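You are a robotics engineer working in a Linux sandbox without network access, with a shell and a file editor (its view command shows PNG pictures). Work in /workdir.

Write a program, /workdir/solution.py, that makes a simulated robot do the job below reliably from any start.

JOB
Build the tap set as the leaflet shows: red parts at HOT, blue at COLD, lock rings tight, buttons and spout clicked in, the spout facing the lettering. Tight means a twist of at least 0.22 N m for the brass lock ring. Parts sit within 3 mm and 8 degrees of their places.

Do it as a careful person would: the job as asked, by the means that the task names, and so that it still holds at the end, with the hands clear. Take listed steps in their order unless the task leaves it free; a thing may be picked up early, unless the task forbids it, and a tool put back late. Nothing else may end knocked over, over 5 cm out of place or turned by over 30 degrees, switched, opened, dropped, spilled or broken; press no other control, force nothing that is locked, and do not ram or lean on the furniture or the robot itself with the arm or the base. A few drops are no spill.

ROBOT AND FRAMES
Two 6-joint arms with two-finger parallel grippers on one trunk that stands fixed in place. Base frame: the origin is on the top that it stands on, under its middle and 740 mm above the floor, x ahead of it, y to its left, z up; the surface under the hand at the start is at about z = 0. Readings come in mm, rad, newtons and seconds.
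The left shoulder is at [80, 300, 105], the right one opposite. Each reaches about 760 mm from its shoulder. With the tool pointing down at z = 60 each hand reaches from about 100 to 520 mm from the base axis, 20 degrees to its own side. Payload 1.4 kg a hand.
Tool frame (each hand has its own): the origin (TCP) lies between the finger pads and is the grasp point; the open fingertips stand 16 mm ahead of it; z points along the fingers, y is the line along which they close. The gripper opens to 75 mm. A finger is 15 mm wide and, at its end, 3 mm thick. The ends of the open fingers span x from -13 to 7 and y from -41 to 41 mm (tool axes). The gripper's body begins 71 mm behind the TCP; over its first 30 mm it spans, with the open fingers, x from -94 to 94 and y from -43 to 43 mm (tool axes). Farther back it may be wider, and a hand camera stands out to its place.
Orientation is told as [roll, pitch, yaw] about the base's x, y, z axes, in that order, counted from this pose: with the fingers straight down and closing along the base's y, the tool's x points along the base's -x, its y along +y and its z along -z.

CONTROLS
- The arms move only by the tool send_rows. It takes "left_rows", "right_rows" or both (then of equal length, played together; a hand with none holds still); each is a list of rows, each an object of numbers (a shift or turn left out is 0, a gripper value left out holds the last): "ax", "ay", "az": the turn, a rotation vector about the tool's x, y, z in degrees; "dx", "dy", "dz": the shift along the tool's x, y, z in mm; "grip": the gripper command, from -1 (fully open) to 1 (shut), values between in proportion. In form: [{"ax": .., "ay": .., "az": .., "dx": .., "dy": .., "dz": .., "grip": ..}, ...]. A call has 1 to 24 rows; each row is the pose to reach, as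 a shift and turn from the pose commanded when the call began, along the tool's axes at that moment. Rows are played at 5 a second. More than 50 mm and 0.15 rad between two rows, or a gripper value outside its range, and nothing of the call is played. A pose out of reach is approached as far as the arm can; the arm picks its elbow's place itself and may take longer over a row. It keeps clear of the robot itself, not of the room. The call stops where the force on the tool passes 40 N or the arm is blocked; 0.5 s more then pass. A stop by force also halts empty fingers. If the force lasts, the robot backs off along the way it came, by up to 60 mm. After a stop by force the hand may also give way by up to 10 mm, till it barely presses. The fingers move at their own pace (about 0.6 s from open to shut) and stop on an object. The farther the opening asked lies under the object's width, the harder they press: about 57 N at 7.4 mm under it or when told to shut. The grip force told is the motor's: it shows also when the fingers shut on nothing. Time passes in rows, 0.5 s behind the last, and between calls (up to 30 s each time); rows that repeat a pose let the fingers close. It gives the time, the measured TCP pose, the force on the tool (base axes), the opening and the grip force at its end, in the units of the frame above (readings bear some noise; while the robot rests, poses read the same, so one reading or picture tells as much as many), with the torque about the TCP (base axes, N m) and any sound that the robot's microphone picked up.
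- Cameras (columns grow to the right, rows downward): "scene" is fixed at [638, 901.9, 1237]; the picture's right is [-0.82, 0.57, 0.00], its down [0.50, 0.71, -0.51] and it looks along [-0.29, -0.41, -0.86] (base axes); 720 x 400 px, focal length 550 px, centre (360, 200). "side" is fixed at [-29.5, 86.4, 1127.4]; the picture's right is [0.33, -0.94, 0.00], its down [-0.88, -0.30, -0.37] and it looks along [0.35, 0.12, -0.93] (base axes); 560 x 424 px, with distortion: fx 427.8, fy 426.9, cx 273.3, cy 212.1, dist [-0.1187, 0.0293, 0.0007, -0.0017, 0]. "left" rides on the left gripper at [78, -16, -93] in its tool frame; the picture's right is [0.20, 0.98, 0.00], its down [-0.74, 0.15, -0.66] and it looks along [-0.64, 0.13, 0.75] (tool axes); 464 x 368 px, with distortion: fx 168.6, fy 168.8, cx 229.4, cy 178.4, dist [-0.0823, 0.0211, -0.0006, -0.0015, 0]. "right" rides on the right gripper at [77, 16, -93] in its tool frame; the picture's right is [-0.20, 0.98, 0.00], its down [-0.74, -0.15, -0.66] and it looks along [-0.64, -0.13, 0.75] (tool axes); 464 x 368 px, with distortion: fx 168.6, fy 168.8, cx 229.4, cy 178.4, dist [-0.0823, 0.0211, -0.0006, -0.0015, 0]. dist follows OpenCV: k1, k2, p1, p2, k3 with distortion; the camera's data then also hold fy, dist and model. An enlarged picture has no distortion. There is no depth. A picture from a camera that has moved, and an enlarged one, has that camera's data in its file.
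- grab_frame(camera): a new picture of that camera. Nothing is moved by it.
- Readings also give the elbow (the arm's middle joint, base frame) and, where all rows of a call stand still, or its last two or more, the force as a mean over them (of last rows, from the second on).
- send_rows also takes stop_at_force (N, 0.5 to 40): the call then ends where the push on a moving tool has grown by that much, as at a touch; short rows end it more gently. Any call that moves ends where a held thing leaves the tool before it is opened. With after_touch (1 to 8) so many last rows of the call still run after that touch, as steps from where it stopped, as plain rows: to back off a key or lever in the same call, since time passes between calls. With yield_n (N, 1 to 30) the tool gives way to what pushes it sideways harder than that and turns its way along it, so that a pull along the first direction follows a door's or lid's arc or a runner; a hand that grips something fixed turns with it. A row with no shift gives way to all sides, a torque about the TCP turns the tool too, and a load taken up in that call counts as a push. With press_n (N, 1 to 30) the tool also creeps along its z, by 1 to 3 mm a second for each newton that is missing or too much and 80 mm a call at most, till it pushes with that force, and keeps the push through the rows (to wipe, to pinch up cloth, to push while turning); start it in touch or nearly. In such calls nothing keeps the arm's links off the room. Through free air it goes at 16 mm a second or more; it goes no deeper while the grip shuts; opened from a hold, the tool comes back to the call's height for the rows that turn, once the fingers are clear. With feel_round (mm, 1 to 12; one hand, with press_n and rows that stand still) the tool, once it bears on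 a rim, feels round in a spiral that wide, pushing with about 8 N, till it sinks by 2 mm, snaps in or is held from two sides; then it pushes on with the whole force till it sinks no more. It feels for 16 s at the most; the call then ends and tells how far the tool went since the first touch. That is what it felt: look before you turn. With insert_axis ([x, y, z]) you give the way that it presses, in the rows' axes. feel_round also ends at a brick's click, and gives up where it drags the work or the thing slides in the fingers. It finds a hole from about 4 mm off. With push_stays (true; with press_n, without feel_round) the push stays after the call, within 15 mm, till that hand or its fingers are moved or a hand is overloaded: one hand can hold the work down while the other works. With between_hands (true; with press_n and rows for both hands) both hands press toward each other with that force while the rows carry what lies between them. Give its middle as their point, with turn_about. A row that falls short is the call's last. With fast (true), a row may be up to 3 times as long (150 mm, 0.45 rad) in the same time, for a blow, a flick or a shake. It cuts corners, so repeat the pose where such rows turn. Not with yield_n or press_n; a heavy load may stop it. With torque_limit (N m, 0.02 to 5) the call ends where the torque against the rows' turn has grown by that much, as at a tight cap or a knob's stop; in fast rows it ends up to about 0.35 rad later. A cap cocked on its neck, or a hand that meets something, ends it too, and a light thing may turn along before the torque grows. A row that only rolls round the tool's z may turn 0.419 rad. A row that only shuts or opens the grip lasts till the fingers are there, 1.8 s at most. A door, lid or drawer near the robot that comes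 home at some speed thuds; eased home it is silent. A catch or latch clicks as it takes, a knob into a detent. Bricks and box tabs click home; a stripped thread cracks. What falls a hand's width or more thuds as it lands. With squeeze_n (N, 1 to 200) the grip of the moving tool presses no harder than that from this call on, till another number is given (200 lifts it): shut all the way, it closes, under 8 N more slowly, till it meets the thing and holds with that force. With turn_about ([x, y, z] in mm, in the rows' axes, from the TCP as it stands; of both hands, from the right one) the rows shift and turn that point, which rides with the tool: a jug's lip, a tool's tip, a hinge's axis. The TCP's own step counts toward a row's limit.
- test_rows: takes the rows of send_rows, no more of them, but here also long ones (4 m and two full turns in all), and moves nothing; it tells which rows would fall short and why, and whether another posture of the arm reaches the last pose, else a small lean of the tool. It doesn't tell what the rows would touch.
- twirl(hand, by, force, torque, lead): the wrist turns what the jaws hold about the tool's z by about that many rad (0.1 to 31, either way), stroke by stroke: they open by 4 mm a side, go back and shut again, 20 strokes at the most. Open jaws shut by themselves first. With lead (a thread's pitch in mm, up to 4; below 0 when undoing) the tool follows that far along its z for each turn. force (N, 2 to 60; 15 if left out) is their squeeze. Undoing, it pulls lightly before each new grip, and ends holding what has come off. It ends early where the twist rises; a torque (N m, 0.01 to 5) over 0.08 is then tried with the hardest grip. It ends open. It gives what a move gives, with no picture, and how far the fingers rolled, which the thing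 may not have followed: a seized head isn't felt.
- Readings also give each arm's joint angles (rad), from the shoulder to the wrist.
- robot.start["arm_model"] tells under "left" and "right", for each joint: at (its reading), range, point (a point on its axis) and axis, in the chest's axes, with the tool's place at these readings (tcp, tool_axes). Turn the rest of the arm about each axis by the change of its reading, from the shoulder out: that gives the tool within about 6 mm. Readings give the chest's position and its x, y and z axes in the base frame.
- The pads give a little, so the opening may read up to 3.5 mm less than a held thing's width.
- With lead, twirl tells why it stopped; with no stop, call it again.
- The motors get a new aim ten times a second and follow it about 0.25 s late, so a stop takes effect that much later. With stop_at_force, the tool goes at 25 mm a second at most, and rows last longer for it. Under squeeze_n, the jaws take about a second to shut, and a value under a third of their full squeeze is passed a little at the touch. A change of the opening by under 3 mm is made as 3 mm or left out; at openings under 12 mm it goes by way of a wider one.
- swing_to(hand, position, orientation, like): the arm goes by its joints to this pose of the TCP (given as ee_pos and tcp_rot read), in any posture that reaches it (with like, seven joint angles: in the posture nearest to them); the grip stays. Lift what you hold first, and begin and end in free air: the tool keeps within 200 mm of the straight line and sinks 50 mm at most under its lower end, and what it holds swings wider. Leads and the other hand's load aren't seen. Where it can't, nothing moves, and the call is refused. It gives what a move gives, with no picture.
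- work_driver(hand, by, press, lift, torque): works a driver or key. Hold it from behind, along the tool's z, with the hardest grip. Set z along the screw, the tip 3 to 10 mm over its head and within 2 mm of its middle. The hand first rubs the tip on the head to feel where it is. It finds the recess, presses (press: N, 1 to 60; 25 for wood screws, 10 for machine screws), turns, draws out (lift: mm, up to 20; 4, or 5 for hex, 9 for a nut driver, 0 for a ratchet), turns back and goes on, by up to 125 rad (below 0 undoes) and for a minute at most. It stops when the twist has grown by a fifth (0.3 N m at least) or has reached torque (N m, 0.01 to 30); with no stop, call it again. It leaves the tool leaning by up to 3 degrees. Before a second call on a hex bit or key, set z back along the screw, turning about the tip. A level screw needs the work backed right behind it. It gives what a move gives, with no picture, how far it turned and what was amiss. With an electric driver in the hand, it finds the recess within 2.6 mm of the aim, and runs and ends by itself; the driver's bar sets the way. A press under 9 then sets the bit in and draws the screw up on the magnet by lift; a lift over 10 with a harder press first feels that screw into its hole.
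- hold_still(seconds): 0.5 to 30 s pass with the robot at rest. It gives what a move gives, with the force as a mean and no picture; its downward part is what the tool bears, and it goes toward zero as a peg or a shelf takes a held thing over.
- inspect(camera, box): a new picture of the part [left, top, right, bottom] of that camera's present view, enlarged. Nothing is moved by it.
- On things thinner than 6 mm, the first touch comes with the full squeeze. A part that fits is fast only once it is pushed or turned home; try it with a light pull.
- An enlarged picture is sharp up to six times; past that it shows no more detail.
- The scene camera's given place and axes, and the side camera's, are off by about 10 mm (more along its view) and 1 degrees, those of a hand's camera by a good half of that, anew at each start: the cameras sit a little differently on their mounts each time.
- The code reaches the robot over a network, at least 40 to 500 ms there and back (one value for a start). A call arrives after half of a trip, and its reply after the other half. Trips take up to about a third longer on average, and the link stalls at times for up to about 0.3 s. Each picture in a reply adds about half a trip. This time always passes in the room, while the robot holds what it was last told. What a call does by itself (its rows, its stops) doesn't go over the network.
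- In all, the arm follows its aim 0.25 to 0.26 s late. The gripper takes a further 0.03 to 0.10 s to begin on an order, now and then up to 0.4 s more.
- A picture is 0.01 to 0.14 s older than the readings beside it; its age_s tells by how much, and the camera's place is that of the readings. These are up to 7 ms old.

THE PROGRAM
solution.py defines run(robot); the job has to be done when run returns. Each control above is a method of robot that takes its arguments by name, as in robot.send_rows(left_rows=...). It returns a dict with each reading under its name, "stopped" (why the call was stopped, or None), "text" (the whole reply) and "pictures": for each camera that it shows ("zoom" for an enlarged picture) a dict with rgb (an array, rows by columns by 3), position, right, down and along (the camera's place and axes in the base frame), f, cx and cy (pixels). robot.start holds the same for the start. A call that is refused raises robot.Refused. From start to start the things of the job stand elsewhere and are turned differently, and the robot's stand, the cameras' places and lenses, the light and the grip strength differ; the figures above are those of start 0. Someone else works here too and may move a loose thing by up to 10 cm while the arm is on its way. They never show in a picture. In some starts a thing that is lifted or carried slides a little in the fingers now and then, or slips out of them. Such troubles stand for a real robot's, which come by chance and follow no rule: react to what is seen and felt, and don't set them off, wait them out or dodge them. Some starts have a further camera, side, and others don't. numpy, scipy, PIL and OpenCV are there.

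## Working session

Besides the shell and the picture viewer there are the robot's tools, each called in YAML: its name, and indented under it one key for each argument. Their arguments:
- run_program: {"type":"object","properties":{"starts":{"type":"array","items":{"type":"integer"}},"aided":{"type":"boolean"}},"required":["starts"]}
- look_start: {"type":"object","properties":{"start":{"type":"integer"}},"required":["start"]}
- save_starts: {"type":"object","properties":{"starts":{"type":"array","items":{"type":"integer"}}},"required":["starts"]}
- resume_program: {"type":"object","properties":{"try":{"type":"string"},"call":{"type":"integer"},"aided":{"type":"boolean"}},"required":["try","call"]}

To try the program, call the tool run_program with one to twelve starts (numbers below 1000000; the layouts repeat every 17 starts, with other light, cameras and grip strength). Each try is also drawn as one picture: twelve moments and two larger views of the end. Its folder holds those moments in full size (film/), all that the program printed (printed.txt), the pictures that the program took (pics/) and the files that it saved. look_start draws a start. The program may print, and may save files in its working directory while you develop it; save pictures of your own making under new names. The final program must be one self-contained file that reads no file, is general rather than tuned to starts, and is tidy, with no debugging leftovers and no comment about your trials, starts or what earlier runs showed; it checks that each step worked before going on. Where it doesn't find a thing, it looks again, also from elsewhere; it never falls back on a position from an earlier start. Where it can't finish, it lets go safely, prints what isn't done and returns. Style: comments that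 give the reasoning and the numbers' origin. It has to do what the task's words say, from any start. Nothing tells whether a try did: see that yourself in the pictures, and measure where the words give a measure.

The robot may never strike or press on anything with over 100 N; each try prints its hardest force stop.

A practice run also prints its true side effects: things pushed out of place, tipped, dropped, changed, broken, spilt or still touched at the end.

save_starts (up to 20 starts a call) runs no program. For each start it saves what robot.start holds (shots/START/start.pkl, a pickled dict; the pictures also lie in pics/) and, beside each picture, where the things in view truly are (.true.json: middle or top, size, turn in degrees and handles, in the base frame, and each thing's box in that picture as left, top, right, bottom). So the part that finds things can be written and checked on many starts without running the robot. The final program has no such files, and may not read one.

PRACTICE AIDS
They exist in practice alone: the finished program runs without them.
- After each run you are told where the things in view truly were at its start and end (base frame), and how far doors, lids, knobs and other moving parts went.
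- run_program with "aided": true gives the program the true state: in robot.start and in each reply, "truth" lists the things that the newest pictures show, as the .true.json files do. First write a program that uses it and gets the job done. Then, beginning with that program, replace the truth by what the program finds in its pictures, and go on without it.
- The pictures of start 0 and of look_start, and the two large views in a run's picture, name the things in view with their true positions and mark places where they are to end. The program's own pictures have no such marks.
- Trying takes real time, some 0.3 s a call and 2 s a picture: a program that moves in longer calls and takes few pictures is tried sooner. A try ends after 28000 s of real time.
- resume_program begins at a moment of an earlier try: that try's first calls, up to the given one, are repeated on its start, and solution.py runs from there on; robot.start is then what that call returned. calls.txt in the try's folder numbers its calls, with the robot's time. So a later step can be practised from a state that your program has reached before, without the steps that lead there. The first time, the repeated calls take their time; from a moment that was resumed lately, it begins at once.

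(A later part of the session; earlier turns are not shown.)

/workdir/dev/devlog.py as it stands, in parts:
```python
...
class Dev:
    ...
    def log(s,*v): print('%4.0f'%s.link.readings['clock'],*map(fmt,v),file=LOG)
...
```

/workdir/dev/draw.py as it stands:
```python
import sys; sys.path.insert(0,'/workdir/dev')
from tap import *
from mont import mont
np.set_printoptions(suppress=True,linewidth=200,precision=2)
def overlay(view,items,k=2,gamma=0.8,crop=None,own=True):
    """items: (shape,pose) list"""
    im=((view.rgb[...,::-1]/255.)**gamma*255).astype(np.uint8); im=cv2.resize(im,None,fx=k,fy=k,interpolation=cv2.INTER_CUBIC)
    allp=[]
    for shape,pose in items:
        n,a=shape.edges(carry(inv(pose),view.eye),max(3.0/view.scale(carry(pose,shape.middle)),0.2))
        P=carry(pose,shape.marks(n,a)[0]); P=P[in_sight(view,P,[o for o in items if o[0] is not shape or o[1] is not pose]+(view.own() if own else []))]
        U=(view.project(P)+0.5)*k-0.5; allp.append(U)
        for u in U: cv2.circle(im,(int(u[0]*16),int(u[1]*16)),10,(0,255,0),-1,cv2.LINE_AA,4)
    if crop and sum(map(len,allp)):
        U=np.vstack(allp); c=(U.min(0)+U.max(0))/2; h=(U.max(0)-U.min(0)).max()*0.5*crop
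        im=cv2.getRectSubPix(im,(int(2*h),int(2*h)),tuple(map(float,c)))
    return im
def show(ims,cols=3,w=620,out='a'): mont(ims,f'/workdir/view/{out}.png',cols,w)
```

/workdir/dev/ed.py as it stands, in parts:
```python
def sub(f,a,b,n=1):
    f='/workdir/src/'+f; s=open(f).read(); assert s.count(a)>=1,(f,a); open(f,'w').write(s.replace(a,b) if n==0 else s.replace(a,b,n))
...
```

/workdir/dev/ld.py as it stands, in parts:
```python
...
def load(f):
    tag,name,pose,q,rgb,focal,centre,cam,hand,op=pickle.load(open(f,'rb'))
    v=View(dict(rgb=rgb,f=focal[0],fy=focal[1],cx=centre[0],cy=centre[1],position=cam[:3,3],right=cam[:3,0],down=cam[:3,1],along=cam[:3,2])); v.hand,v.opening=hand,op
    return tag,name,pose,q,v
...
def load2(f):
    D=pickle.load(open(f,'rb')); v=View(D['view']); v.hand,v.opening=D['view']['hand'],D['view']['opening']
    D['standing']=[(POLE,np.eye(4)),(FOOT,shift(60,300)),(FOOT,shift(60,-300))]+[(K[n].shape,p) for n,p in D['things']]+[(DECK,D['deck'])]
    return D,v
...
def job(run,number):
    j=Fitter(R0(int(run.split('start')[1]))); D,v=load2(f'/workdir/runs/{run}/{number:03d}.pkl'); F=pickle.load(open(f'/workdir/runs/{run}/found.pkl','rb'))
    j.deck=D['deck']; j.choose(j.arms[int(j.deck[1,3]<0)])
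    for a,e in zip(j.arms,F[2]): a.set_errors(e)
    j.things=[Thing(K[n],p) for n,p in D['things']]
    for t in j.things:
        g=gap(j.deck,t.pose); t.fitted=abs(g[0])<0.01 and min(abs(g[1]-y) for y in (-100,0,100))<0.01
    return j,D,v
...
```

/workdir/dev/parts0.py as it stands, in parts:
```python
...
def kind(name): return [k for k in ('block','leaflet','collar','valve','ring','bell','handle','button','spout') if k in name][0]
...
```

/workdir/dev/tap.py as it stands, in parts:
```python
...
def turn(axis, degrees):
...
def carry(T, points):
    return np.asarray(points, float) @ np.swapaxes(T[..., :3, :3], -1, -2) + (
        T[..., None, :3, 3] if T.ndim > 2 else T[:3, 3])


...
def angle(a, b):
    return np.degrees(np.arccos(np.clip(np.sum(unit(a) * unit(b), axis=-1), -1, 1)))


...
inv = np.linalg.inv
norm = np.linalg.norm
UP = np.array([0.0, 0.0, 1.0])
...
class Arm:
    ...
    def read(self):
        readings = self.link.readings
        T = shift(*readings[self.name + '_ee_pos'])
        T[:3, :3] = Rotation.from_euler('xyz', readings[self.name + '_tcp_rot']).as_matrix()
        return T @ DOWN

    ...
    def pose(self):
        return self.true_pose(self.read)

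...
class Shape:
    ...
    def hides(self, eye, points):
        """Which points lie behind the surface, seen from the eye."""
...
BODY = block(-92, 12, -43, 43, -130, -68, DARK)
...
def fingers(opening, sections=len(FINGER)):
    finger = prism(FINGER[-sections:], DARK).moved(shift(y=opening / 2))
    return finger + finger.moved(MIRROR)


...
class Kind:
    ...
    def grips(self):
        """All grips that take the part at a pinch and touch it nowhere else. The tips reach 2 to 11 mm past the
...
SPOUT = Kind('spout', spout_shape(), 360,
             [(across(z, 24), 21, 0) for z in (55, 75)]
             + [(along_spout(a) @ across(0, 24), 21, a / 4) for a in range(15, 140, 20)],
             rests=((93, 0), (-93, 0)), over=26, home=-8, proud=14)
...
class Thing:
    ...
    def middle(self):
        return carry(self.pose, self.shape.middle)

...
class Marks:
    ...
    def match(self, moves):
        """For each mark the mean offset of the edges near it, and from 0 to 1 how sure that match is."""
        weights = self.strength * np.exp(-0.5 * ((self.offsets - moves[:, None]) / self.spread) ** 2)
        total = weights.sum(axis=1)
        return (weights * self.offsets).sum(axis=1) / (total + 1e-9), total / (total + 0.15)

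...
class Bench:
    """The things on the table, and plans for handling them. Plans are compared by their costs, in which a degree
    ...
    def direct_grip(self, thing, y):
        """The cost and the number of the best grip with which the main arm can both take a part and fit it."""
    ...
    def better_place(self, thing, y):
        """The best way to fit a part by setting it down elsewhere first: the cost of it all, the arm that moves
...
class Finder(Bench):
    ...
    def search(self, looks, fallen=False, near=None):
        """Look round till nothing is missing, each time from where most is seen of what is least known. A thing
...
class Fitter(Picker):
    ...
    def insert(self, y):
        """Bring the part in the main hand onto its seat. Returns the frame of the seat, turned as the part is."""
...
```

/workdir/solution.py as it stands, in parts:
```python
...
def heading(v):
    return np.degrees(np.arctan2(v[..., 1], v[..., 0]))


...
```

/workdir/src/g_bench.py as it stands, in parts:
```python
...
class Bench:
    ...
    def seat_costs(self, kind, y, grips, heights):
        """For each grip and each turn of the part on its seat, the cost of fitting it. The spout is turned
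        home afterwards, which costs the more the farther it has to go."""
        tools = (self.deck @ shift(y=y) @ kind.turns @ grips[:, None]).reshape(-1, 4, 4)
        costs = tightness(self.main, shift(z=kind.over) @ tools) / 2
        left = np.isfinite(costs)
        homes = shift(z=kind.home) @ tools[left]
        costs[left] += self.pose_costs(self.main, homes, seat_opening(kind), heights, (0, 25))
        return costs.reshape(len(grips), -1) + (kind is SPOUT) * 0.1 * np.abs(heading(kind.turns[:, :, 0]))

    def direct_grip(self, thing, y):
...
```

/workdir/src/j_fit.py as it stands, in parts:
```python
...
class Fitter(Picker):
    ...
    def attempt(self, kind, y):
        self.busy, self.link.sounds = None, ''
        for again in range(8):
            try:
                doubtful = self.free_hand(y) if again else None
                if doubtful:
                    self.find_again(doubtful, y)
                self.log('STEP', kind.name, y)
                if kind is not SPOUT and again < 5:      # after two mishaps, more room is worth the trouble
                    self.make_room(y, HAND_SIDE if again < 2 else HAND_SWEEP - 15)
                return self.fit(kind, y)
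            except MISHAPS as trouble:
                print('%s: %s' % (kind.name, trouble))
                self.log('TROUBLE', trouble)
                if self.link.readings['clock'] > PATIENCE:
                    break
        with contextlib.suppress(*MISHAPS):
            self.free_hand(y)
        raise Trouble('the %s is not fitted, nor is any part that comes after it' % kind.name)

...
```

```bash
cd /workdir && ls runs/078_start4016 | head -20; ls runs/078_start4016 | wc -l; grep -n "STEP spout" -A30 runs/078_start4016/log.txt | cut -c1-190 | head -60; cat dev/full.py | head -90; grep -n "def appearance" -A28 src/*.py; grep -n "def lens" -A10 src/a_core.py; grep -n "mount" src/*.py
```

```text
001.pkl
001_deck.jpg
002.pkl
002_deck.jpg
003.pkl
003_deck.jpg
004.pkl
004_deck.jpg
005.pkl
005_deck.jpg
006.pkl
006_deck.jpg
007.pkl
007_deck.jpg
008.pkl
008_deck.jpg
009.pkl
009_deck.jpg
010.pkl
010_deck.jpg
355
293:1062 STEP spout 0.00
294-1062 costs inf 166.08 inf
295-1062 move to [ 161.5  -549.1    17.48] 93.00
296-1062 grip right spout [480.75  10.7   14.5 ] lean 33.50 opening 37
297-1070 spare 213.53
298-1074 #139 seen spout 0.70 [-0.94  1.3  -8.45 -0.16  0.28 -0.14]
299-1082 in [-0.37  0.36 -0.02  0.1   0.06 -0.04]
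300-1083 MOVED silver spout [476.   8.  14.] -> [478.   7.  14.] yaw 50.0 35.0 tilt 94 since 1082
301-1085 #140 held spout 0.71 [-0.58  0.35  1.82  0.44  1.15  0.84] [ 42.8    0.58 -26.03]
302-1096 >> send_rows {'stopped': 'stopped in row 13 (right hand): the held thing left the tool; the commanded pose is now the measured one', 'heard': 'thud'}
303-1097 TROUBLE the right arm stopped: stopped in row 13 (right hand): the held thing left the tool; the commanded pose is now the measured one
304-1107 #141 scan right [ 226. -471.  358.] cpu 116
305-1107 #142 seed right [ 226. -471.  358.] cpu 117
306-1107 spout score 0.95
307-1107 #143 try spout 0.60 0.94 1.00 [ 153. -512.   18.]
308-1107 FOUND spout [ 160.66 -587.81   14.18]
309-1107 #144 seed right [ 226. -471.  358.] cpu 118
310-1107 #145 seed right [ 226. -471.  358.] cpu 118
311-1107 #146 seed right [ 226. -471.  358.] cpu 119
312-1107 #147 seed right [ 226. -471.  358.] cpu 119
313-1107 #148 seed right [ 226. -471.  359.] cpu 119
314-1113 #149 scan right [ 208. -475.  319.] cpu 119
315-1113 #150 seed right [ 208. -475.  319.] cpu 120
316-1113 #151 seed right [ 208. -475.  319.] cpu 120
317-1113 #152 seed right [ 208. -475.  319.] cpu 120
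318-1113 #153 seed right [ 208. -475.  319.] cpu 120
319-1113 #154 seed right [ 208. -475.  319.] cpu 120
320-1123 #155 scan right [  40. -502.  291.] cpu 121
321-1123 #156 seed right [  40. -502.  291.] cpu 121
322-1123 #157 seed right [  40. -502.  291.] cpu 121
323-1123 #158 seed right [  40. -502.  291.] cpu 122
--
348:1161 STEP spout 0.00
349-1161 costs 95.67 inf inf
350-1161 grip right spout [ 160.66 -587.81   14.18] lean 10.96 opening 37
351-1164 spare 145.21
352-1168 #183 seen spout 0.57 [ 4.    1.06 -3.18  0.97 -0.52 -0.06]
353-1178 in [ 0.23 -0.07 -0.95  0.07 -0.01  0.01]
354-1179 MOVED silver spout [ 166. -588.   14.] -> [ 166. -592.   15.] yaw -115.0 -156.0 tilt 94 since 1178
355-1180 #184 held spout 0.49 [-6.88 -2.43  1.3  -0.22  5.63  2.52] [73.16  6.88 14.15]
356-1197 #185 held spout 0.62 [ 2.83 -4.21  1.16 -3.21 -1.99 -0.21] [72.81  3.77 10.  ]
357-1197 #186 seat seat 0.57 [-3.21  2.24 -1.58  0.31  0.17 -1.58]
358-1210 low [ 0.52  1.58 -3.1   0.59  0.11 -0.61] [-0.  0.]
359-1213 MOVED silver spout [ 354. -266.  117.] -> [ 355. -262.  115.] yaw 158.0 157.0 tilt 4 since 1212
360-1214 MOVED silver spout [ 355. -262.  115.] -> [ 345. -260.  115.] yaw 157.0 173.0 tilt 4 since 1213
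361-1214 grip right spout [ 352.98 -263.34  112.6 ] lean 37.04 opening 37
362-1217 spare 109.38
363-1221 #187 seat seat 0.62 [ 0.45  0.31 -0.75  0.16  0.33  0.19]
364-1221 #188 on spout 0.53 [-0.43  0.1   1.33  0.87  0.99 14.93]
365-1221 grip right spout [ 342.8  -260.51  112.6 ] lean 31.10 opening 37
366-1226 spare 159.47
367-1233 #189 seat seat 0.56 [ 0.06  1.47  3.79  0.06  0.13 -0.12]
368-1233 #190 on spout 0.54 [ 1.36 -0.6  -0.58 -1.12 -0.37 -0.1 ]
369-1248 in [ 0.14  0.59  0.54  0.06 -0.13  0.11]
370-1249 MOVED silver spout [ 345. -260.  115.] -> [ 347. -260.  115.] yaw 173.0 173.0 tilt 4 since 1248
371-1249 turn spout -97.41 -97.39 -28.65 [ 1.36 -0.6  -0.58 -1.12 -0.37 -0.  ] [-43.17  -1.5  123.64]
372-1256 MOVED silver spout [ 307. -281.  117.] -> [ 303. -280.  115.] yaw -118.0 -119.0 tilt 4 since 1255
373-1258 grip right spout [ 301.8  -280.69  112.6 ] lean 18.60 opening 37
374-1260 spare 130.70
375-1263 #191 seat seat 0.65 [-0.1   0.85  0.71 -0.04  0.13  0.08]
import sys; sys.path.insert(0,'/workdir/dev')
from devlog import *
import tap
class J(Dev,Fitter): pass
tap.Fitter=J; tap.PATIENCE=2400
@guarded
def run(robot):
    tap.run(robot); print('END',time.process_time(),file=LOG)
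src/d_colour.py:27:def appearance(view, shape, pose, others):
src/d_colour.py-28-    """How much of a shape's near side is in sight, and the share of the right colour on that one of its
src/d_colour.py-29-    materials which has the least."""
src/d_colour.py-30-    points, faces = shape.scatter(900)
src/d_colour.py-31-    eye, materials = carry(inv(pose), view.eye), shape.materials[faces]
src/d_colour.py-32-    near = (np.sum(unit(eye - points) * shape.normals[faces], axis=1) > 0.3) & ~shape.hides(eye, points)
src/d_colour.py-33-    points = carry(pose, points)
src/d_colour.py-34-    seen = near & in_sight(view, points, others)
src/d_colour.py-35-    pixels = view.project(points)
src/d_colour.py-36-    picks = [(m, seen & (materials == m)) for m in set(materials) - {DARK}]
src/d_colour.py-37-    shares = [look_up(view, coloured(view, m), pixels[pick]).mean() for m, pick in picks if pick.sum() > 4]
src/d_colour.py-38-    return seen.sum() / near.sum(), min(shares, default=0.0)
src/d_colour.py-39-
src/d_colour.py-40-
src/d_colour.py-41-def blobs(view, mask, z):
src/d_colour.py-42-    """The patches of a mask: their middles (base frame) if they lie at height z, and their widths in mm."""
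src/d_colour.py-43-    count, _, stats, middles = cv2.connectedComponentsWithStats(mask.astype(np.uint8))
src/d_colour.py-44-    keep = (stats[:, cv2.CC_STAT_AREA] >= 6) & (np.arange(count) > 0)
src/d_colour.py-45-    if not keep.any():
src/d_colour.py-46-        return np.zeros((0, 3)), np.zeros(0)
src/d_colour.py-47-    places = view.at_height(middles[keep], z)
src/d_colour.py-48-    depth = (places - view.eye) @ view.pose[:3, 2]
src/d_colour.py-49-    # Toward the picture's rim a pixel covers less of a thing than at its centre.
src/d_colour.py-50-    areas = stats[keep, cv2.CC_STAT_AREA] * (depth / view.focal[0]) ** 2 * depth / norm(places - view.eye, axis=1)
src/d_colour.py-51-    return places, np.sqrt(areas * 4 / np.pi)
384:    def lens(self, pose=None):
385-        """A view for working out pixels only: that of the camera with the hand in this pose."""
386-        view = View(self.link.robot.start['pictures'][self.name])
387-        view.pose = (self.pose if pose is None else pose) @ self.mount
388-        return view
389-
390-    def look(self):
391-        return View(self.link.call('grab_frame', camera=self.name)['pictures'][self.name], self)
392-
393-    def zoom(self, box):
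394-        box = [int(round(v)) for v in np.clip(box, 0, np.tile(self.lens().size, 2))]
src/a_core.py:137:            self.read = self.pose @ inv(arm.told_mount)
src/a_core.py:143:        self.pose = self.hand @ self.arm.mount
src/a_core.py:265:        self.told_mount = inv(self.read) @ camera_pose(start['pictures'][name])
src/a_core.py:339:        """Six of the camera's mount, the six motors' zeros, the give of four joints, five of the arm's foot."""
src/a_core.py:341:        self.mount = self.told_mount @ step(errors[:6])
src/a_core.py:387:        view.pose = (self.pose if pose is None else pose) @ self.mount
src/f_calib.py:63:                    parts.append(gap(arm.mount @ self.fingers[arm], np.eye(4)) / [0.3, 0.3, 0.3, 0.4, 0.4, 0.4])
src/f_calib.py:67:                    parts.append((weights @ gap(arm.true_pose(reads) @ arm.mount @ seen, deck)[..., None]).ravel())
src/h_find.py:169:        cameras = poses @ arm.mount
src/j_fit.py:66:        ways = (poses @ arm.mount)[:, :3, 3] - seat[:3, 3]
```

```bash
cd /workdir && cat > dev/sp_stat.py <<'EOF'
import sys,re,glob,os,pickle
sys.path.insert(0,'/workdir/dev')
from ld import *
rows=[]
for d in sorted(glob.glob('/workdir/runs/0[5-7]*_start*')):
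    if not os.path.exists(d+'/log.txt'): continue
    L=open(d+'/log.txt').read().split('\n')
    inspout=False; last=None; n=0; first=None
    def flush(ok):
        global n,first
        if n and first:
            rows.append((os.path.basename(d),first,n,ok))
        n=0; first=None
    for l in L:
        if 'STEP spout' in l: inspout=True
        if not inspout: continue
        m=re.search(r'#(\d+) held spout',l)
        if m: last=int(m.group(1))
        if re.match(r'\d+ low ',l):
            n+=1
            if first is None: first=last
        if ' grip ' in l: flush(True)
        if 'TROUBLE' in l: flush(False)
    flush(True)
print(len(rows))
out=[]
for run,k,n,ok in rows:
    f=f'/workdir/runs/{run}/{k:03d}.pkl'
    if not os.path.exists(f): continue
    try: D,v=load2(f)
    except Exception as e: print(run,e); continue
    if not out: print(D.keys())
    out.append((run,k,n,ok,D,v))
pickle.dump([(r,k,n,ok,{a:b for a,b in D.items() if a not in('view','standing')},v.hand,v.pose,v.opening) for r,k,n,ok,D,v in out],open('/tmp/sp.pkl','wb'))
print(len(out))
EOF
python3 dev/sp_stat.py; grep -n "def in_sight" -A14 src/*.py; grep -n "def hides" -A22 src/b_shapes.py; grep -n "def note" -A28 dev/devlog.py
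```

```text
91
dict_keys(['tag', 'deck', 'things', 'view', 'name', 'pose', 'guess', 'q', 'more', 'standing'])
91
src/c_fit.py:40:def in_sight(view, points, others):
src/c_fit.py-41-    """Which points lie in the picture and behind none of the others, given as (shape, pose)."""
src/c_fit.py-42-    seen = view.inside(view.project(points))
src/c_fit.py-43-    for shape, pose in others:
src/c_fit.py-44-        back = inv(pose)
src/c_fit.py-45-        seen[seen] = ~shape.hides(carry(back, view.eye), carry(back, points[seen]))
src/c_fit.py-46-    return seen
src/c_fit.py-47-
src/c_fit.py-48-
src/c_fit.py-49-def edge_normals(view, points, tangents):
src/c_fit.py-50-    pixels = view.project(points)
src/c_fit.py-51-    t = unit(view.project(points + 0.1 * tangents) - pixels)
src/c_fit.py-52-    return pixels, np.stack([-t[..., 1], t[..., 0]], axis=-1)
src/c_fit.py-53-
src/c_fit.py-54-
46:    def hides(self, eye, points):
47-        """Which points lie behind the surface, seen from the eye."""
48-        hidden = np.zeros(len(points), bool)
49-        rays = points - eye
50-        rays = rays - 0.6 * unit(rays)      # a point must not be hidden by the face that it lies on
51-        near = norm(np.cross(unit(rays), self.middle - eye), axis=1) < self.radius
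52-        quads = self.quads[self.facing(eye)] - eye
53-        if near.any() and len(quads):
54-            # A ray meets a face where it is a sum of the rays to its corners with no negative share.
55-            walls = np.cross(np.roll(quads, -1, axis=1), quads)
56-            within = np.all(walls.astype(np.float32) @ rays[near].T.astype(np.float32) >= 0, axis=1)
57-            normals = self.normals[self.facing(eye)]
58-            behind = normals @ rays[near].T < np.sum(normals * quads.mean(axis=1), axis=1)[:, None]
59-            hidden[near] = np.any(within & behind, axis=0)
60-        return hidden
61-
62-    def edges(self, eye, spacing):
63-        """Marks on the outline and the creases in sight: the number of the edge and the place along it."""
64-        front = self.facing(eye)[self.sides]
65-        chosen = np.flatnonzero((front[:, 0] != front[:, 1]) | (front[:, 0] & self.sharp))
66-        a, b = np.moveaxis(self.ends[chosen], 1, 0)
67-        lengths = norm(np.cross(b - a, unit(a - eye)), axis=1)
68-        total = np.cumsum(lengths)
11:    def note(s,tag,thing,view,fit,*more):
12-        if tag=='map': return pickle.dump((s.deck,[(t.kind.name,t.pose) for t in s.things],[a.errors for a in s.arms]),open('found.pkl','wb'))
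13-        Dev.n+=1; D=dict(tag=tag,deck=s.deck,things=[(t.kind.name,t.pose) for t in s.things])
14-        if fit is None:
15-            D.update(view=pack(thing),more=view if tag=='seed' else view and view[:1]); s.log('#%d'%Dev.n,tag,thing.arm.name,thing.eye.round(),'cpu %.0f'%time.process_time())
16-        else:
17-            ref=view.hand@view.arm.held if tag=='held' else thing.pose
18-            s.log('#%d'%Dev.n,tag,thing.kind.name,fit.quality,*more,fit.pose[:3,3].round() if tag=='try' else gap(ref,fit.pose),*([(inv(view.hand)@fit.pose)[:3,3]] if tag=='held' else []))
19-            D.update(view=pack(view),name=thing.kind.name,pose=fit.pose,guess=ref,q=fit.quality,more=more)
20-            cv2.imwrite(f'{Dev.n:03d}_{tag}.jpg',draw.overlay(view,[(thing.shape,fit.pose)],k=1)[::-1,::-1])
21-        pickle.dump(D,open(f'{Dev.n:03d}.pkl','wb'))
22-SEEN={}; ARMS=[]
23-_init=Arm.__init__
24-def init(self,*a): _init(self,*a); ARMS.append(self)
25-Arm.__init__=init
26-_call=Link.call
27-def call(self,control,**kw):
28-    r=_call(self,control,**kw)
29-    m=resource.getrusage(resource.RUSAGE_SELF).ru_maxrss//1024
31-    for t in (r.get('truth') or []):
32-        L=SEEN.setdefault(t['name'],[]); c=np.array(t['centre']); two=t['name'] in ('silver bell cover','gold cross handle','brass lock ring')
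33-        o=min(L,key=lambda o:norm(o[0]-c),default=None)
34-        if o is None or two and norm(o[0]-c)>30: L.append([c,t['yaw'],t['tilt'],self.readings['clock']]); continue
35-        if (norm(o[0]-c)>1.8 or abs(t['tilt']-o[2])>3) and not any(a.load and KIND[t['name']] is a.load.kind for a in ARMS) and c[2]<58+80*('leaflet' in t['name'] or 'spout' in t['name']):
36-            print('%4.0f'%self.readings['clock'],'MOVED',t['name'],o[0],'->',c,'yaw',o[1],t['yaw'],'tilt',t['tilt'],'since %.0f'%o[3],file=LOG)
37-        if 'handle' in t['name'] and c[2]>100 and o[0][2]>100 and abs(wrap(t['yaw']-o[1]))>1.5 and not any(a.load and a.load.kind is HANDLE for a in ARMS): print('%4.0f'%self.readings['clock'],'TURNED',c,o[1],t['yaw'],'since %.0f'%o[3],file=LOG)
38-        o[:]=c,t['yaw'],t['tilt'],self.readings['clock']
39-    if control=='test_rows' and 'fall short' in r['text']: print('%4.0f'%self.readings['clock'],'REFUSED',sys._getframe(2).f_code.co_name,len(list(kw.values())[0]),r['text'].replace('\n',' ')[:420],file=LOG)
```

```bash
cd /workdir && cat > dev/sp_stat2.py <<'EOF'
import sys,pickle
sys.path.insert(0,'/workdir/dev')
from ld import *
R=pickle.load(open('/tmp/sp.pkl','rb'))
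pts=carry(turn('z',np.arange(0,360,45)),[(8.9,0,2),(8.9,0,10),(8.9,0,19),(16,0,22),(10.5,0,35)]).reshape(-1,3)
axis=np.array([(0,0,z) for z in (0,6,12,18,24,30)],float)
o=[]
for run,k,n,ok,D,hand,cam,op in R:
    P=D['pose']; held=inv(hand)@P; eye=(inv(hand)@cam)[:3,3]
    p=carry(held,pts)
    hid=fingers(round(op,1)).hides(eye,p)|BODY.hides(eye,p)
    # hidden by the spout's own upper part
    a=carry(held,axis); 
    up=SPOUT.shape.hides(carry(inv(held),eye),pts)
    c=carry(inv(inv(hand)@cam),carry(held,[0,0,10])); 
    look=angle(carry(inv(held),eye)-[0,0,10],UP)
    g=inv(held)[:3,3]
    o.append((n,run,k,ok,hid.mean(),up.mean(),(hid|up).mean(),look,norm(c),g,D['q'],c[:2]/c[2]))
for r in sorted(o,key=lambda r:-r[0]): print('%2d %s L%-2d #%d %s fing %.2f self %.2f all %.2f look %3.0f far %3.0f grip %s q %.2f'%(r[0],r[1],int(r[1].split('start')[1])%17,r[2],r[3],*r[4:9],r[9].round(),r[10]),r[11].round(2))
EOF
python3 dev/sp_stat2.py
```

```text
28 054_start65 L14 #156 False fing 0.53 self 0.93 all 1.00 look  10 far 214 grip [ -8.  -2. 106.] q 0.58 [-0.12 -0.01]
28 057_start2015 L9  #153 False fing 0.00 self 1.00 all 1.00 look  26 far 216 grip [ -5.  -1. 104.] q 0.61 [ 0.12 -0.27]
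28 057_start2021 L15 #154 False fing 0.00 self 0.93 all 0.93 look  26 far 183 grip [ 1.  2. 78.] q 0.51 [-0.03 -0.26]
28 057_start2038 L15 #246 False fing 0.00 self 1.00 all 1.00 look  28 far 177 grip [ 1.  1. 78.] q 0.64 [ 0.02 -0.23]
28 057_start2055 L15 #234 False fing 0.00 self 0.85 all 0.85 look  27 far 193 grip [-1.  1. 76.] q 0.55 [-0.04 -0.21]
28 066_start3006 L14 #160 False fing 0.53 self 0.93 all 1.00 look  10 far 207 grip [ -6.  -2. 104.] q 0.57 [-0.08  0.02]
15 072_start3023 L14 #175 True fing 0.45 self 0.90 all 0.97 look  10 far 229 grip [ -0. -11. 109.] q 0.52 [-0.06 -0.04]
15 076_start3051 L8  #146 True fing 0.33 self 0.93 all 0.95 look  14 far 193 grip [  3. -11.  81.] q 0.61 [0.08 0.01]
 9 054_start65 L14 #168 True fing 0.47 self 0.93 all 1.00 look  10 far 214 grip [ -6.  -4. 106.] q 0.58 [-0.11 -0.02]
 9 066_start3006 L14 #172 True fing 0.55 self 0.93 all 1.00 look  11 far 209 grip [ -6.  -4. 105.] q 0.59 [-0.08  0.02]
 8 057_start2015 L9  #171 True fing 0.80 self 0.90 all 0.97 look  23 far 211 grip [-3.  6. 94.] q 0.62 [0.15 0.1 ]
 8 057_start2055 L15 #380 False fing 0.00 self 0.68 all 0.68 look  46 far 191 grip [-17.  14. 119.] q 0.53 [-0.61 -0.46]
 8 072_start3031 L5  #138 True fing 0.00 self 0.88 all 0.88 look  30 far 166 grip [ 0.  0. 78.] q 0.65 [-0.04 -0.34]
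 6 062_start2028 L5  #144 True fing 0.00 self 0.97 all 0.97 look  25 far 178 grip [-0. -0. 78.] q 0.66 [ 0.01 -0.28]
 5 053_start60 L9  #222 True fing 0.00 self 1.00 all 1.00 look  33 far 199 grip [ -7.  -0. 102.] q 0.61 [ 0.05 -0.35]
 5 054_start77 L9  #134 True fing 0.00 self 1.00 all 1.00 look  32 far 192 grip [ -7.  -0. 103.] q 0.59 [ 0.11 -0.36]
 5 076_start3046 L3  #137 True fing 0.00 self 0.60 all 0.60 look  51 far 203 grip [-34.  -6. 122.] q 0.59 [-0.51 -0.39]
 4 072_start3028 L2  #164 True fing 0.25 self 0.90 all 0.93 look  24 far 227 grip [-26.  -7. 126.] q 0.56 [-0.26  0.08]
 3 066_start3007 L15 #194 True fing 0.00 self 0.95 all 0.95 look  26 far 178 grip [ 0. -0. 74.] q 0.68 [ 0.01 -0.29]
 3 066_start3008 L16 #145 True fing 0.00 self 0.53 all 0.53 look  92 far 121 grip [ -7. -11.  75.] q 0.59 [-0.16 -0.61]
 2 053_start52 L1  #167 True fing 0.00 self 0.53 all 0.53 look  94 far 111 grip [-0. -2. 55.] q 0.60 [-0.06 -0.39]
 2 066_start3001 L9  #145 True fing 0.00 self 1.00 all 1.00 look  34 far 207 grip [ -8.   0. 102.] q 0.62 [ 0.05 -0.35]
 2 066_start3010 L1  #141 True fing 0.00 self 0.53 all 0.53 look  91 far 111 grip [-0. -3. 76.] q 0.62 [-0.01 -0.65]
 2 076_start3050 L7  #224 True fing 0.38 self 0.90 all 0.95 look  22 far 198 grip [-0. -6. 77.] q 0.61 [0.05 0.12]
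 1 052_start51 L0  #133 True fing 0.00 self 0.53 all 0.53 look 102 far 119 grip [-1.  3. 54.] q 0.63 [ 0.11 -0.37]
 1 052_start54 L3  #150 True fing 0.00 self 0.57 all 0.57 look  52 far 212 grip [-35.  -5. 121.] q 0.56 [-0.44 -0.41]
 1 052_start68 L0  #135 True fing 0.00 self 0.53 all 0.53 look 100 far 116 grip [-1.  2. 55.] q 0.63 [ 0.11 -0.4 ]
 1 052_start79 L11 #135 True fing 0.00 self 0.55 all 0.55 look  70 far 202 grip [-59.  -2. 119.] q 0.57 [-0.47 -0.58]
 1 053_start49 L15 #249 True fing 0.00 self 0.93 all 0.93 look  30 far 182 grip [ 1.  0. 73.] q 0.57 [-0.01 -0.33]
 1 053_start53 L2  #183 True fing 0.15 self 0.88 all 0.90 look  26 far 239 grip [-28.  -4. 123.] q 0.56 [-0.2  0.1]
 1 053_start55 L4  #142 True fing 0.00 self 0.53 all 0.53 look  90 far 108 grip [-1. -3. 75.] q 0.62 [-0.1  -0.67]
 1 053_start56 L5  #132 True fing 0.00 self 0.90 all 0.90 look  33 far 180 grip [-2.  0. 78.] q 0.57 [-0.01 -0.3 ]
 1 053_start66 L15 #151 True fing 0.00 self 1.00 all 1.00 look  26 far 183 grip [-0. -0. 72.] q 0.60 [ 0.05 -0.24]
 1 053_start83 L15 #165 True fing 0.00 self 0.93 all 0.93 look  26 far 183 grip [-0.  0. 72.] q 0.62 [ 0.01 -0.26]
 1 054_start57 L6  #144 True fing 0.00 self 0.53 all 0.53 look  94 far 113 grip [-1. -4. 74.] q 0.66 [-0.05 -0.57]
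 1 054_start58 L7  #150 True fing 0.38 self 0.90 all 0.95 look  22 far 184 grip [-0. -5. 78.] q 0.59 [0.06 0.11]
 1 054_start59 L8  #156 True fing 0.33 self 0.90 all 0.93 look  14 far 187 grip [ 2. -9. 80.] q 0.64 [0.03 0.05]
 1 054_start61 L10 #151 True fing 0.00 self 0.53 all 0.53 look 100 far 112 grip [ 3.  5. 55.] q 0.59 [-0.09 -0.42]
 1 054_start63 L12 #133 True fing 0.17 self 0.90 all 0.93 look  20 far 184 grip [-1.  5. 77.] q 0.63 [0.06 0.11]
 1 054_start64 L13 #158 True fing 0.00 self 0.53 all 0.53 look  90 far 108 grip [-0. -3. 56.] q 0.62 [-0.03 -0.48]
 1 054_start67 L16 #167 True fing 0.00 self 0.53 all 0.53 look  90 far 119 grip [ -7. -12.  77.] q 0.58 [-0.12 -0.63]
 1 054_start85 L0  #146 True fing 0.00 self 0.53 all 0.53 look  96 far  98 grip [ 1.  3. 59.] q 0.56 [ 0.1  -0.54]
 1 057_start2004 L15 #156 True fing 0.00 self 0.95 all 0.95 look  26 far 186 grip [-1. -0. 78.] q 0.63 [ 0.01 -0.25]
 1 057_start2011 L5  #149 True fing 0.00 self 0.88 all 0.88 look  31 far 175 grip [-0.  0. 77.] q 0.62 [-0.02 -0.31]
 1 057_start2021 L15 #176 True fing 0.35 self 0.90 all 0.95 look  15 far 173 grip [ 4. -2. 58.] q 0.55 [0.04 0.03]
 1 057_start2038 L15 #262 True fing 0.00 self 0.93 all 0.93 look  29 far 178 grip [ 2. -0. 79.] q 0.60 [ 0.03 -0.25]
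 1 062_start2032 L9  #131 True fing 0.00 self 1.00 all 1.00 look  30 far 192 grip [ -7.   1. 107.] q 0.63 [ 0.02 -0.44]
 1 062_start2089 L15 #214 True fing 0.00 self 0.97 all 0.97 look  27 far 188 grip [-0.  0. 77.] q 0.68 [ 0.05 -0.26]
 1 062_start2106 L15 #169 True fing 0.00 self 0.90 all 0.90 look  25 far 180 grip [-2.  0. 80.] q 0.58 [-0.03 -0.32]
 1 062_start2123 L15 #206 True fing 0.00 self 0.93 all 0.93 look  26 far 180 grip [ 0. -0. 79.] q 0.63 [-0.01 -0.28]
 1 066_start3000 L8  #140 True fing 0.00 self 0.78 all 0.78 look  33 far 235 grip [-31. -13. 128.] q 0.65 [-0.31  0.06]
 1 066_start3002 L10 #178 True fing 0.00 self 0.53 all 0.53 look  84 far 123 grip [ 4.  7. 77.] q 0.57 [-0.15 -0.61]
 1 066_start3004 L12 #141 True fing 0.00 self 0.53 all 0.53 look  93 far 117 grip [-1.  3. 55.] q 0.55 [-0.07 -0.39]
 1 066_start3005 L13 #171 True fing 0.00 self 0.53 all 0.53 look  91 far 110 grip [-0. -4. 73.] q 0.57 [-0.04 -0.6 ]
 1 066_start3009 L0  #179 True fing 0.00 self 0.53 all 0.53 look  91 far 115 grip [-1.  4. 73.] q 0.60 [ 0.02 -0.6 ]
 1 066_start3011 L2  #337 True fing 0.23 self 0.88 all 0.90 look  25 far 241 grip [-28.  -6. 125.] q 0.60 [-0.25  0.08]
 1 067_start3003 L11 #161 True fing 0.00 self 0.60 all 0.60 look  73 far 190 grip [-69.  -2. 108.] q 0.54 [-0.77 -0.3 ]
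 1 067_start3013 L4  #138 True fing 0.00 self 0.53 all 0.53 look  93 far 112 grip [-1. -4. 76.] q 0.63 [-0.06 -0.58]
 1 070_start3014 L5  #167 True fing 0.00 self 0.85 all 0.85 look  31 far 173 grip [-1.  1. 78.] q 0.59 [-0.04 -0.32]
 1 070_start3015 L6  #130 True fing 0.00 self 0.53 all 0.53 look  94 far 111 grip [-1. -3. 73.] q 0.63 [-0.18 -0.53]
 1 070_start3016 L7  #227 True fing 0.33 self 0.90 all 0.95 look  20 far 190 grip [-1. -6. 77.] q 0.59 [0.07 0.14]
 1 070_start3017 L8  #157 True fing 0.33 self 0.90 all 0.95 look  13 far 200 grip [ 2. -9. 80.] q 0.61 [0.07 0.03]
 1 070_start3018 L9  #126 True fing 0.00 self 1.00 all 1.00 look  31 far 198 grip [ -8.   1. 106.] q 0.68 [ 0.04 -0.43]
 1 070_start3019 L10 #194 True fing 0.00 self 0.53 all 0.53 look  99 far 115 grip [ 2.  4. 56.] q 0.55 [-0.04 -0.45]
 1 070_start3020 L11 #212 True fing 0.00 self 0.55 all 0.55 look  69 far 201 grip [-59.  -1. 118.] q 0.61 [-0.47 -0.62]
 1 070_start3021 L12 #155 True fing 0.00 self 0.53 all 0.53 look  95 far 128 grip [-0.  2. 55.] q 0.57 [-0.09 -0.34]
 1 070_start3022 L13 #153 True fing 0.00 self 0.53 all 0.53 look  92 far 111 grip [-1. -5. 76.] q 0.63 [-0.09 -0.61]
 1 072_start3025 L16 #149 True fing 0.00 self 0.53 all 0.53 look  86 far 124 grip [ -8. -12.  78.] q 0.63 [-0.11 -0.72]
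 1 072_start3026 L0  #144 True fing 0.00 self 0.53 all 0.53 look 102 far 112 grip [-1.  2. 53.] q 0.60 [ 0.06 -0.39]
 1 072_start3027 L1  #138 True fing 0.00 self 0.45 all 0.45 look  94 far 113 grip [-1. -4. 74.] q 0.64 [ 0.04 -0.57]
 1 072_start3029 L3  #134 True fing 0.00 self 0.62 all 0.62 look  51 far 208 grip [-34.  -6. 121.] q 0.60 [-0.46 -0.44]
 1 072_start3030 L4  #143 True fing 0.00 self 0.53 all 0.53 look  94 far 127 grip [-1. -3. 55.] q 0.62 [-0.13 -0.38]
 1 072_start3032 L6  #145 True fing 0.00 self 0.53 all 0.53 look  91 far 109 grip [-0. -2. 56.] q 0.61 [-0.03 -0.44]
 1 072_start3041 L15 #157 True fing 0.00 self 0.95 all 0.95 look  24 far 178 grip [-2.  0. 78.] q 0.58 [-0.02 -0.33]
 1 076_start3042 L16 #167 True fing 0.00 self 0.62 all 0.62 look  67 far 194 grip [-58.   0. 116.] q 0.57 [-0.53 -0.63]
 1 076_start3043 L0  #144 True fing 0.00 self 0.53 all 0.53 look  92 far 107 grip [-1.  4. 72.] q 0.53 [-0.   -0.62]
 1 076_start3044 L1  #132 True fing 0.00 self 0.53 all 0.53 look  89 far 102 grip [-1. -3. 75.] q 0.62 [-0.05 -0.67]
 1 076_start3045 L2  #164 True fing 0.68 self 0.90 all 1.00 look  23 far 233 grip [-29.  -5. 123.] q 0.62 [-0.27  0.04]
 1 076_start3047 L4  #143 True fing 0.00 self 0.53 all 0.53 look  91 far 119 grip [-1. -3. 58.] q 0.61 [-0.13 -0.44]
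 1 076_start3048 L5  #134 True fing 0.00 self 0.82 all 0.82 look  32 far 181 grip [-1.  0. 76.] q 0.61 [-0.02 -0.3 ]
 1 076_start3049 L6  #134 True fing 0.00 self 0.53 all 0.53 look  90 far 111 grip [-0. -4. 75.] q 0.60 [-0.08 -0.63]
 1 078_start4007 L12 #148 True fing 0.00 self 0.53 all 0.53 look  91 far 122 grip [-0.  3. 56.] q 0.54 [-0.09 -0.43]
 1 078_start4010 L15 #168 True fing 0.00 self 0.88 all 0.88 look  27 far 193 grip [-1.  0. 79.] q 0.59 [ 0.   -0.25]
 1 078_start4011 L16 #139 True fing 0.00 self 0.53 all 0.53 look  86 far 117 grip [ -8. -13.  79.] q 0.61 [-0.1  -0.72]
 1 078_start4012 L0  #129 True fing 0.00 self 0.53 all 0.53 look  99 far 108 grip [-1.  2. 58.] q 0.61 [ 0.14 -0.4 ]
 1 078_start4013 L1  #148 True fing 0.00 self 0.53 all 0.53 look  94 far 130 grip [-0. -3. 56.] q 0.63 [-0.08 -0.39]
 1 078_start4014 L2  #193 True fing 0.00 self 0.53 all 0.53 look  92 far 117 grip [ 0.  6. 56.] q 0.56 [-0.15 -0.41]
 1 078_start4015 L3  #173 True fing 0.00 self 0.65 all 0.65 look  56 far 200 grip [-47.  -8. 125.] q 0.63 [-0.39 -0.58]
 1 078_start4016 L4  #185 True fing 0.00 self 0.53 all 0.53 look  95 far 106 grip [-1. -5. 73.] q 0.62 [-0.06 -0.63]
 1 078_start4024 L12 #133 True fing 0.00 self 0.53 all 0.53 look  86 far 110 grip [ 0.  3. 75.] q 0.54 [-0.21 -0.7 ]
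 1 078_start4027 L15 #149 True fing 0.00 self 0.90 all 0.90 look  26 far 181 grip [ 1.  0. 77.] q 0.61 [-0.03 -0.28]
```

```bash
cd /workdir && cat > dev/sp_try.py <<'EOF'
import sys,pickle,re,glob
sys.path.insert(0,'/workdir/dev')
from ld import *
import tap
base=Bench.seat_costs
def make(w,lim):
    def sc(self,kind,y,grips,heights):
        c=base(self,kind,y,grips,heights)
        if kind is SPOUT:
            c=c+w*np.maximum(lim-angle((grips@self.main.mount)[:,:3,3],UP),0)[:,None]
        return c
    return sc
for run in sys.argv[1:]:
    L=open(f'/workdir/runs/{run}/log.txt').read().split('\n')
    i=next(k for k,l in enumerate(L) if 'STEP spout' in l)
    n=next(int(m.group(1)) for l in L[i:] if (m:=re.search(r'#(\d+) seen spout',l)))
    j,D,v=job(run,n)
    th=next(t for t in j.things if t.kind is SPOUT)
    print(run,'L',int(run.split('start')[1])%17,'at',th.middle.round(),'block' if th.in_block else 'lying')
    for w,lim in ((0,0),(6,22),(12,24)):
        Bench.seat_costs=make(w,lim)
        cost,num=j.direct_grip(th,0.0)
        s=''
        if num is not None:
            g=SPOUT.grips.after[num]; look=angle((g@j.main.mount)[:3,3],UP)
            s='direct %.0f grip %s look %.0f lean %.0f'%(cost,g[:3,3].round(),look,angle((th.pose@g)[:3,2],-UP))
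        det=j.better_place(th,0.0) if cost>100 else (np.inf,)
        print('   ',w,lim,s,'detour %.0f'%det[0],flush=True)
EOF
nproc; for r in 072_start3023 066_start3006 076_start3051 070_start3017 076_start3050 072_start3028 078_start4010 070_start3018; do (python3 dev/sp_try.py $r > /tmp/sp_$r.txt 2>&1 &) ; done; sleep 100; cat /tmp/sp_0*.txt
```

```text
2
066_start3006 L 14 at [427.  47.  18.] lying
    0 0 direct 84 grip [ -7.  -2. 106.] look 14 lean 26 detour inf
    6 22 direct 93 grip [-16.  -5. 117.] look 23 lean 21 detour inf
    12 24 direct 104 grip [-16.  -5. 117.] look 23 lean 21 detour 180
070_start3017 L 8 at [600.  92.  14.] lying
    0 0 direct 183 grip [ 2. -7. 80.] look 10 lean 42 detour 177
    6 22 direct 231 grip [ 2. -9. 82.] look 11 lean 42 detour 164
    12 24 direct 241 grip [-13. -10. 119.] look 52 lean 31 detour 167
070_start3018 L 9 at [405.  -8.  69.] block
    0 0 direct 55 grip [ -8.   0. 107.] look 29 lean 17 detour inf
    6 22 direct 55 grip [ -8.   0. 107.] look 29 lean 17 detour inf
    12 24 direct 55 grip [ -8.   0. 107.] look 29 lean 17 detour inf
072_start3023 L 14 at [427.  47.  18.] lying
    0 0 direct 88 grip [ -7.  -2. 106.] look 14 lean 27 detour inf
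    6 22 direct 93 grip [-16.  -5. 117.] look 23 lean 21 detour inf
    12 24 direct 94 grip [-17.  -5. 118.] look 24 lean 29 detour inf
072_start3028 L 2 at [348. -58.  26.] lying
    0 0 direct 107 grip [-28.  -2. 122.] look 23 lean 38 detour 141
    6 22 direct 107 grip [-28.  -2. 122.] look 23 lean 38 detour 148
    12 24 direct 117 grip [-13.  -8. 117.] look 24 lean 18 detour 136
076_start3050 L 7 at [434.  57.  33.] lying
    0 0  detour 183
    6 22  detour 194
    12 24  detour 190
076_start3051 L 8 at [605.  91.  15.] lying
    0 0 direct 186 grip [ 2. -9. 82.] look 11 lean 43 detour 178
    6 22 direct 231 grip [ 2. -9. 82.] look 11 lean 43 detour 168
    12 24 direct 239 grip [-42. -12. 124.] look 41 lean 29 detour 195
078_start4010 L 15 at [299.  13.  69.] block
    0 0 direct 27 grip [ 0.  0. 78.] look 25 lean 3 detour inf
    6 22 direct 27 grip [ 0.  0. 78.] look 25 lean 3 detour inf
    12 24 direct 27 grip [ 0.  0. 78.] look 25 lean 3 detour inf
```

```bash
cd /workdir && cp -r src /tmp/src_080 && python3 - <<'EOF'
import sys; sys.path.insert(0,'dev')
from ed import *
sub('g_bench.py','''        """For each grip and each turn of the part on its seat, the cost of fitting it. The spout is turned
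        home afterwards, which costs the more the farther it has to go."""
''','''        """For each grip and each turn of the part on its seat, the cost of fitting it. The spout is turned
        home afterwards, which costs the more the farther it has to go. It is also aimed less well where the camera
        is within 22 degrees of its axis: the flange and the fingers then hide the spigot."""
''')
sub('g_bench.py','''        return costs.reshape(len(grips), -1) + (kind is SPOUT) * 0.1 * np.abs(heading(kind.turns[:, :, 0]))
''','''        costs = costs.reshape(len(grips), -1)
        if kind is SPOUT:
            slants = angle((grips @ self.main.mount)[:, :3, 3], UP)
            costs += 0.1 * np.abs(heading(kind.turns[:, :, 0])) + 6 * np.maximum(22 - slants, 0)[:, None]
        return costs
''')
sub('j_fit.py','for again in range(8):','for again in range(12):')
EOF
python3 dev/build.py && cp dev/full.py solution.py && python3 -c "
for s in (5017,5012,6015,6032,6009,6026): print(s,s%17)"
```

```text
5017 2
5012 14
6015 14
6032 14
6009 8
6026 8
```

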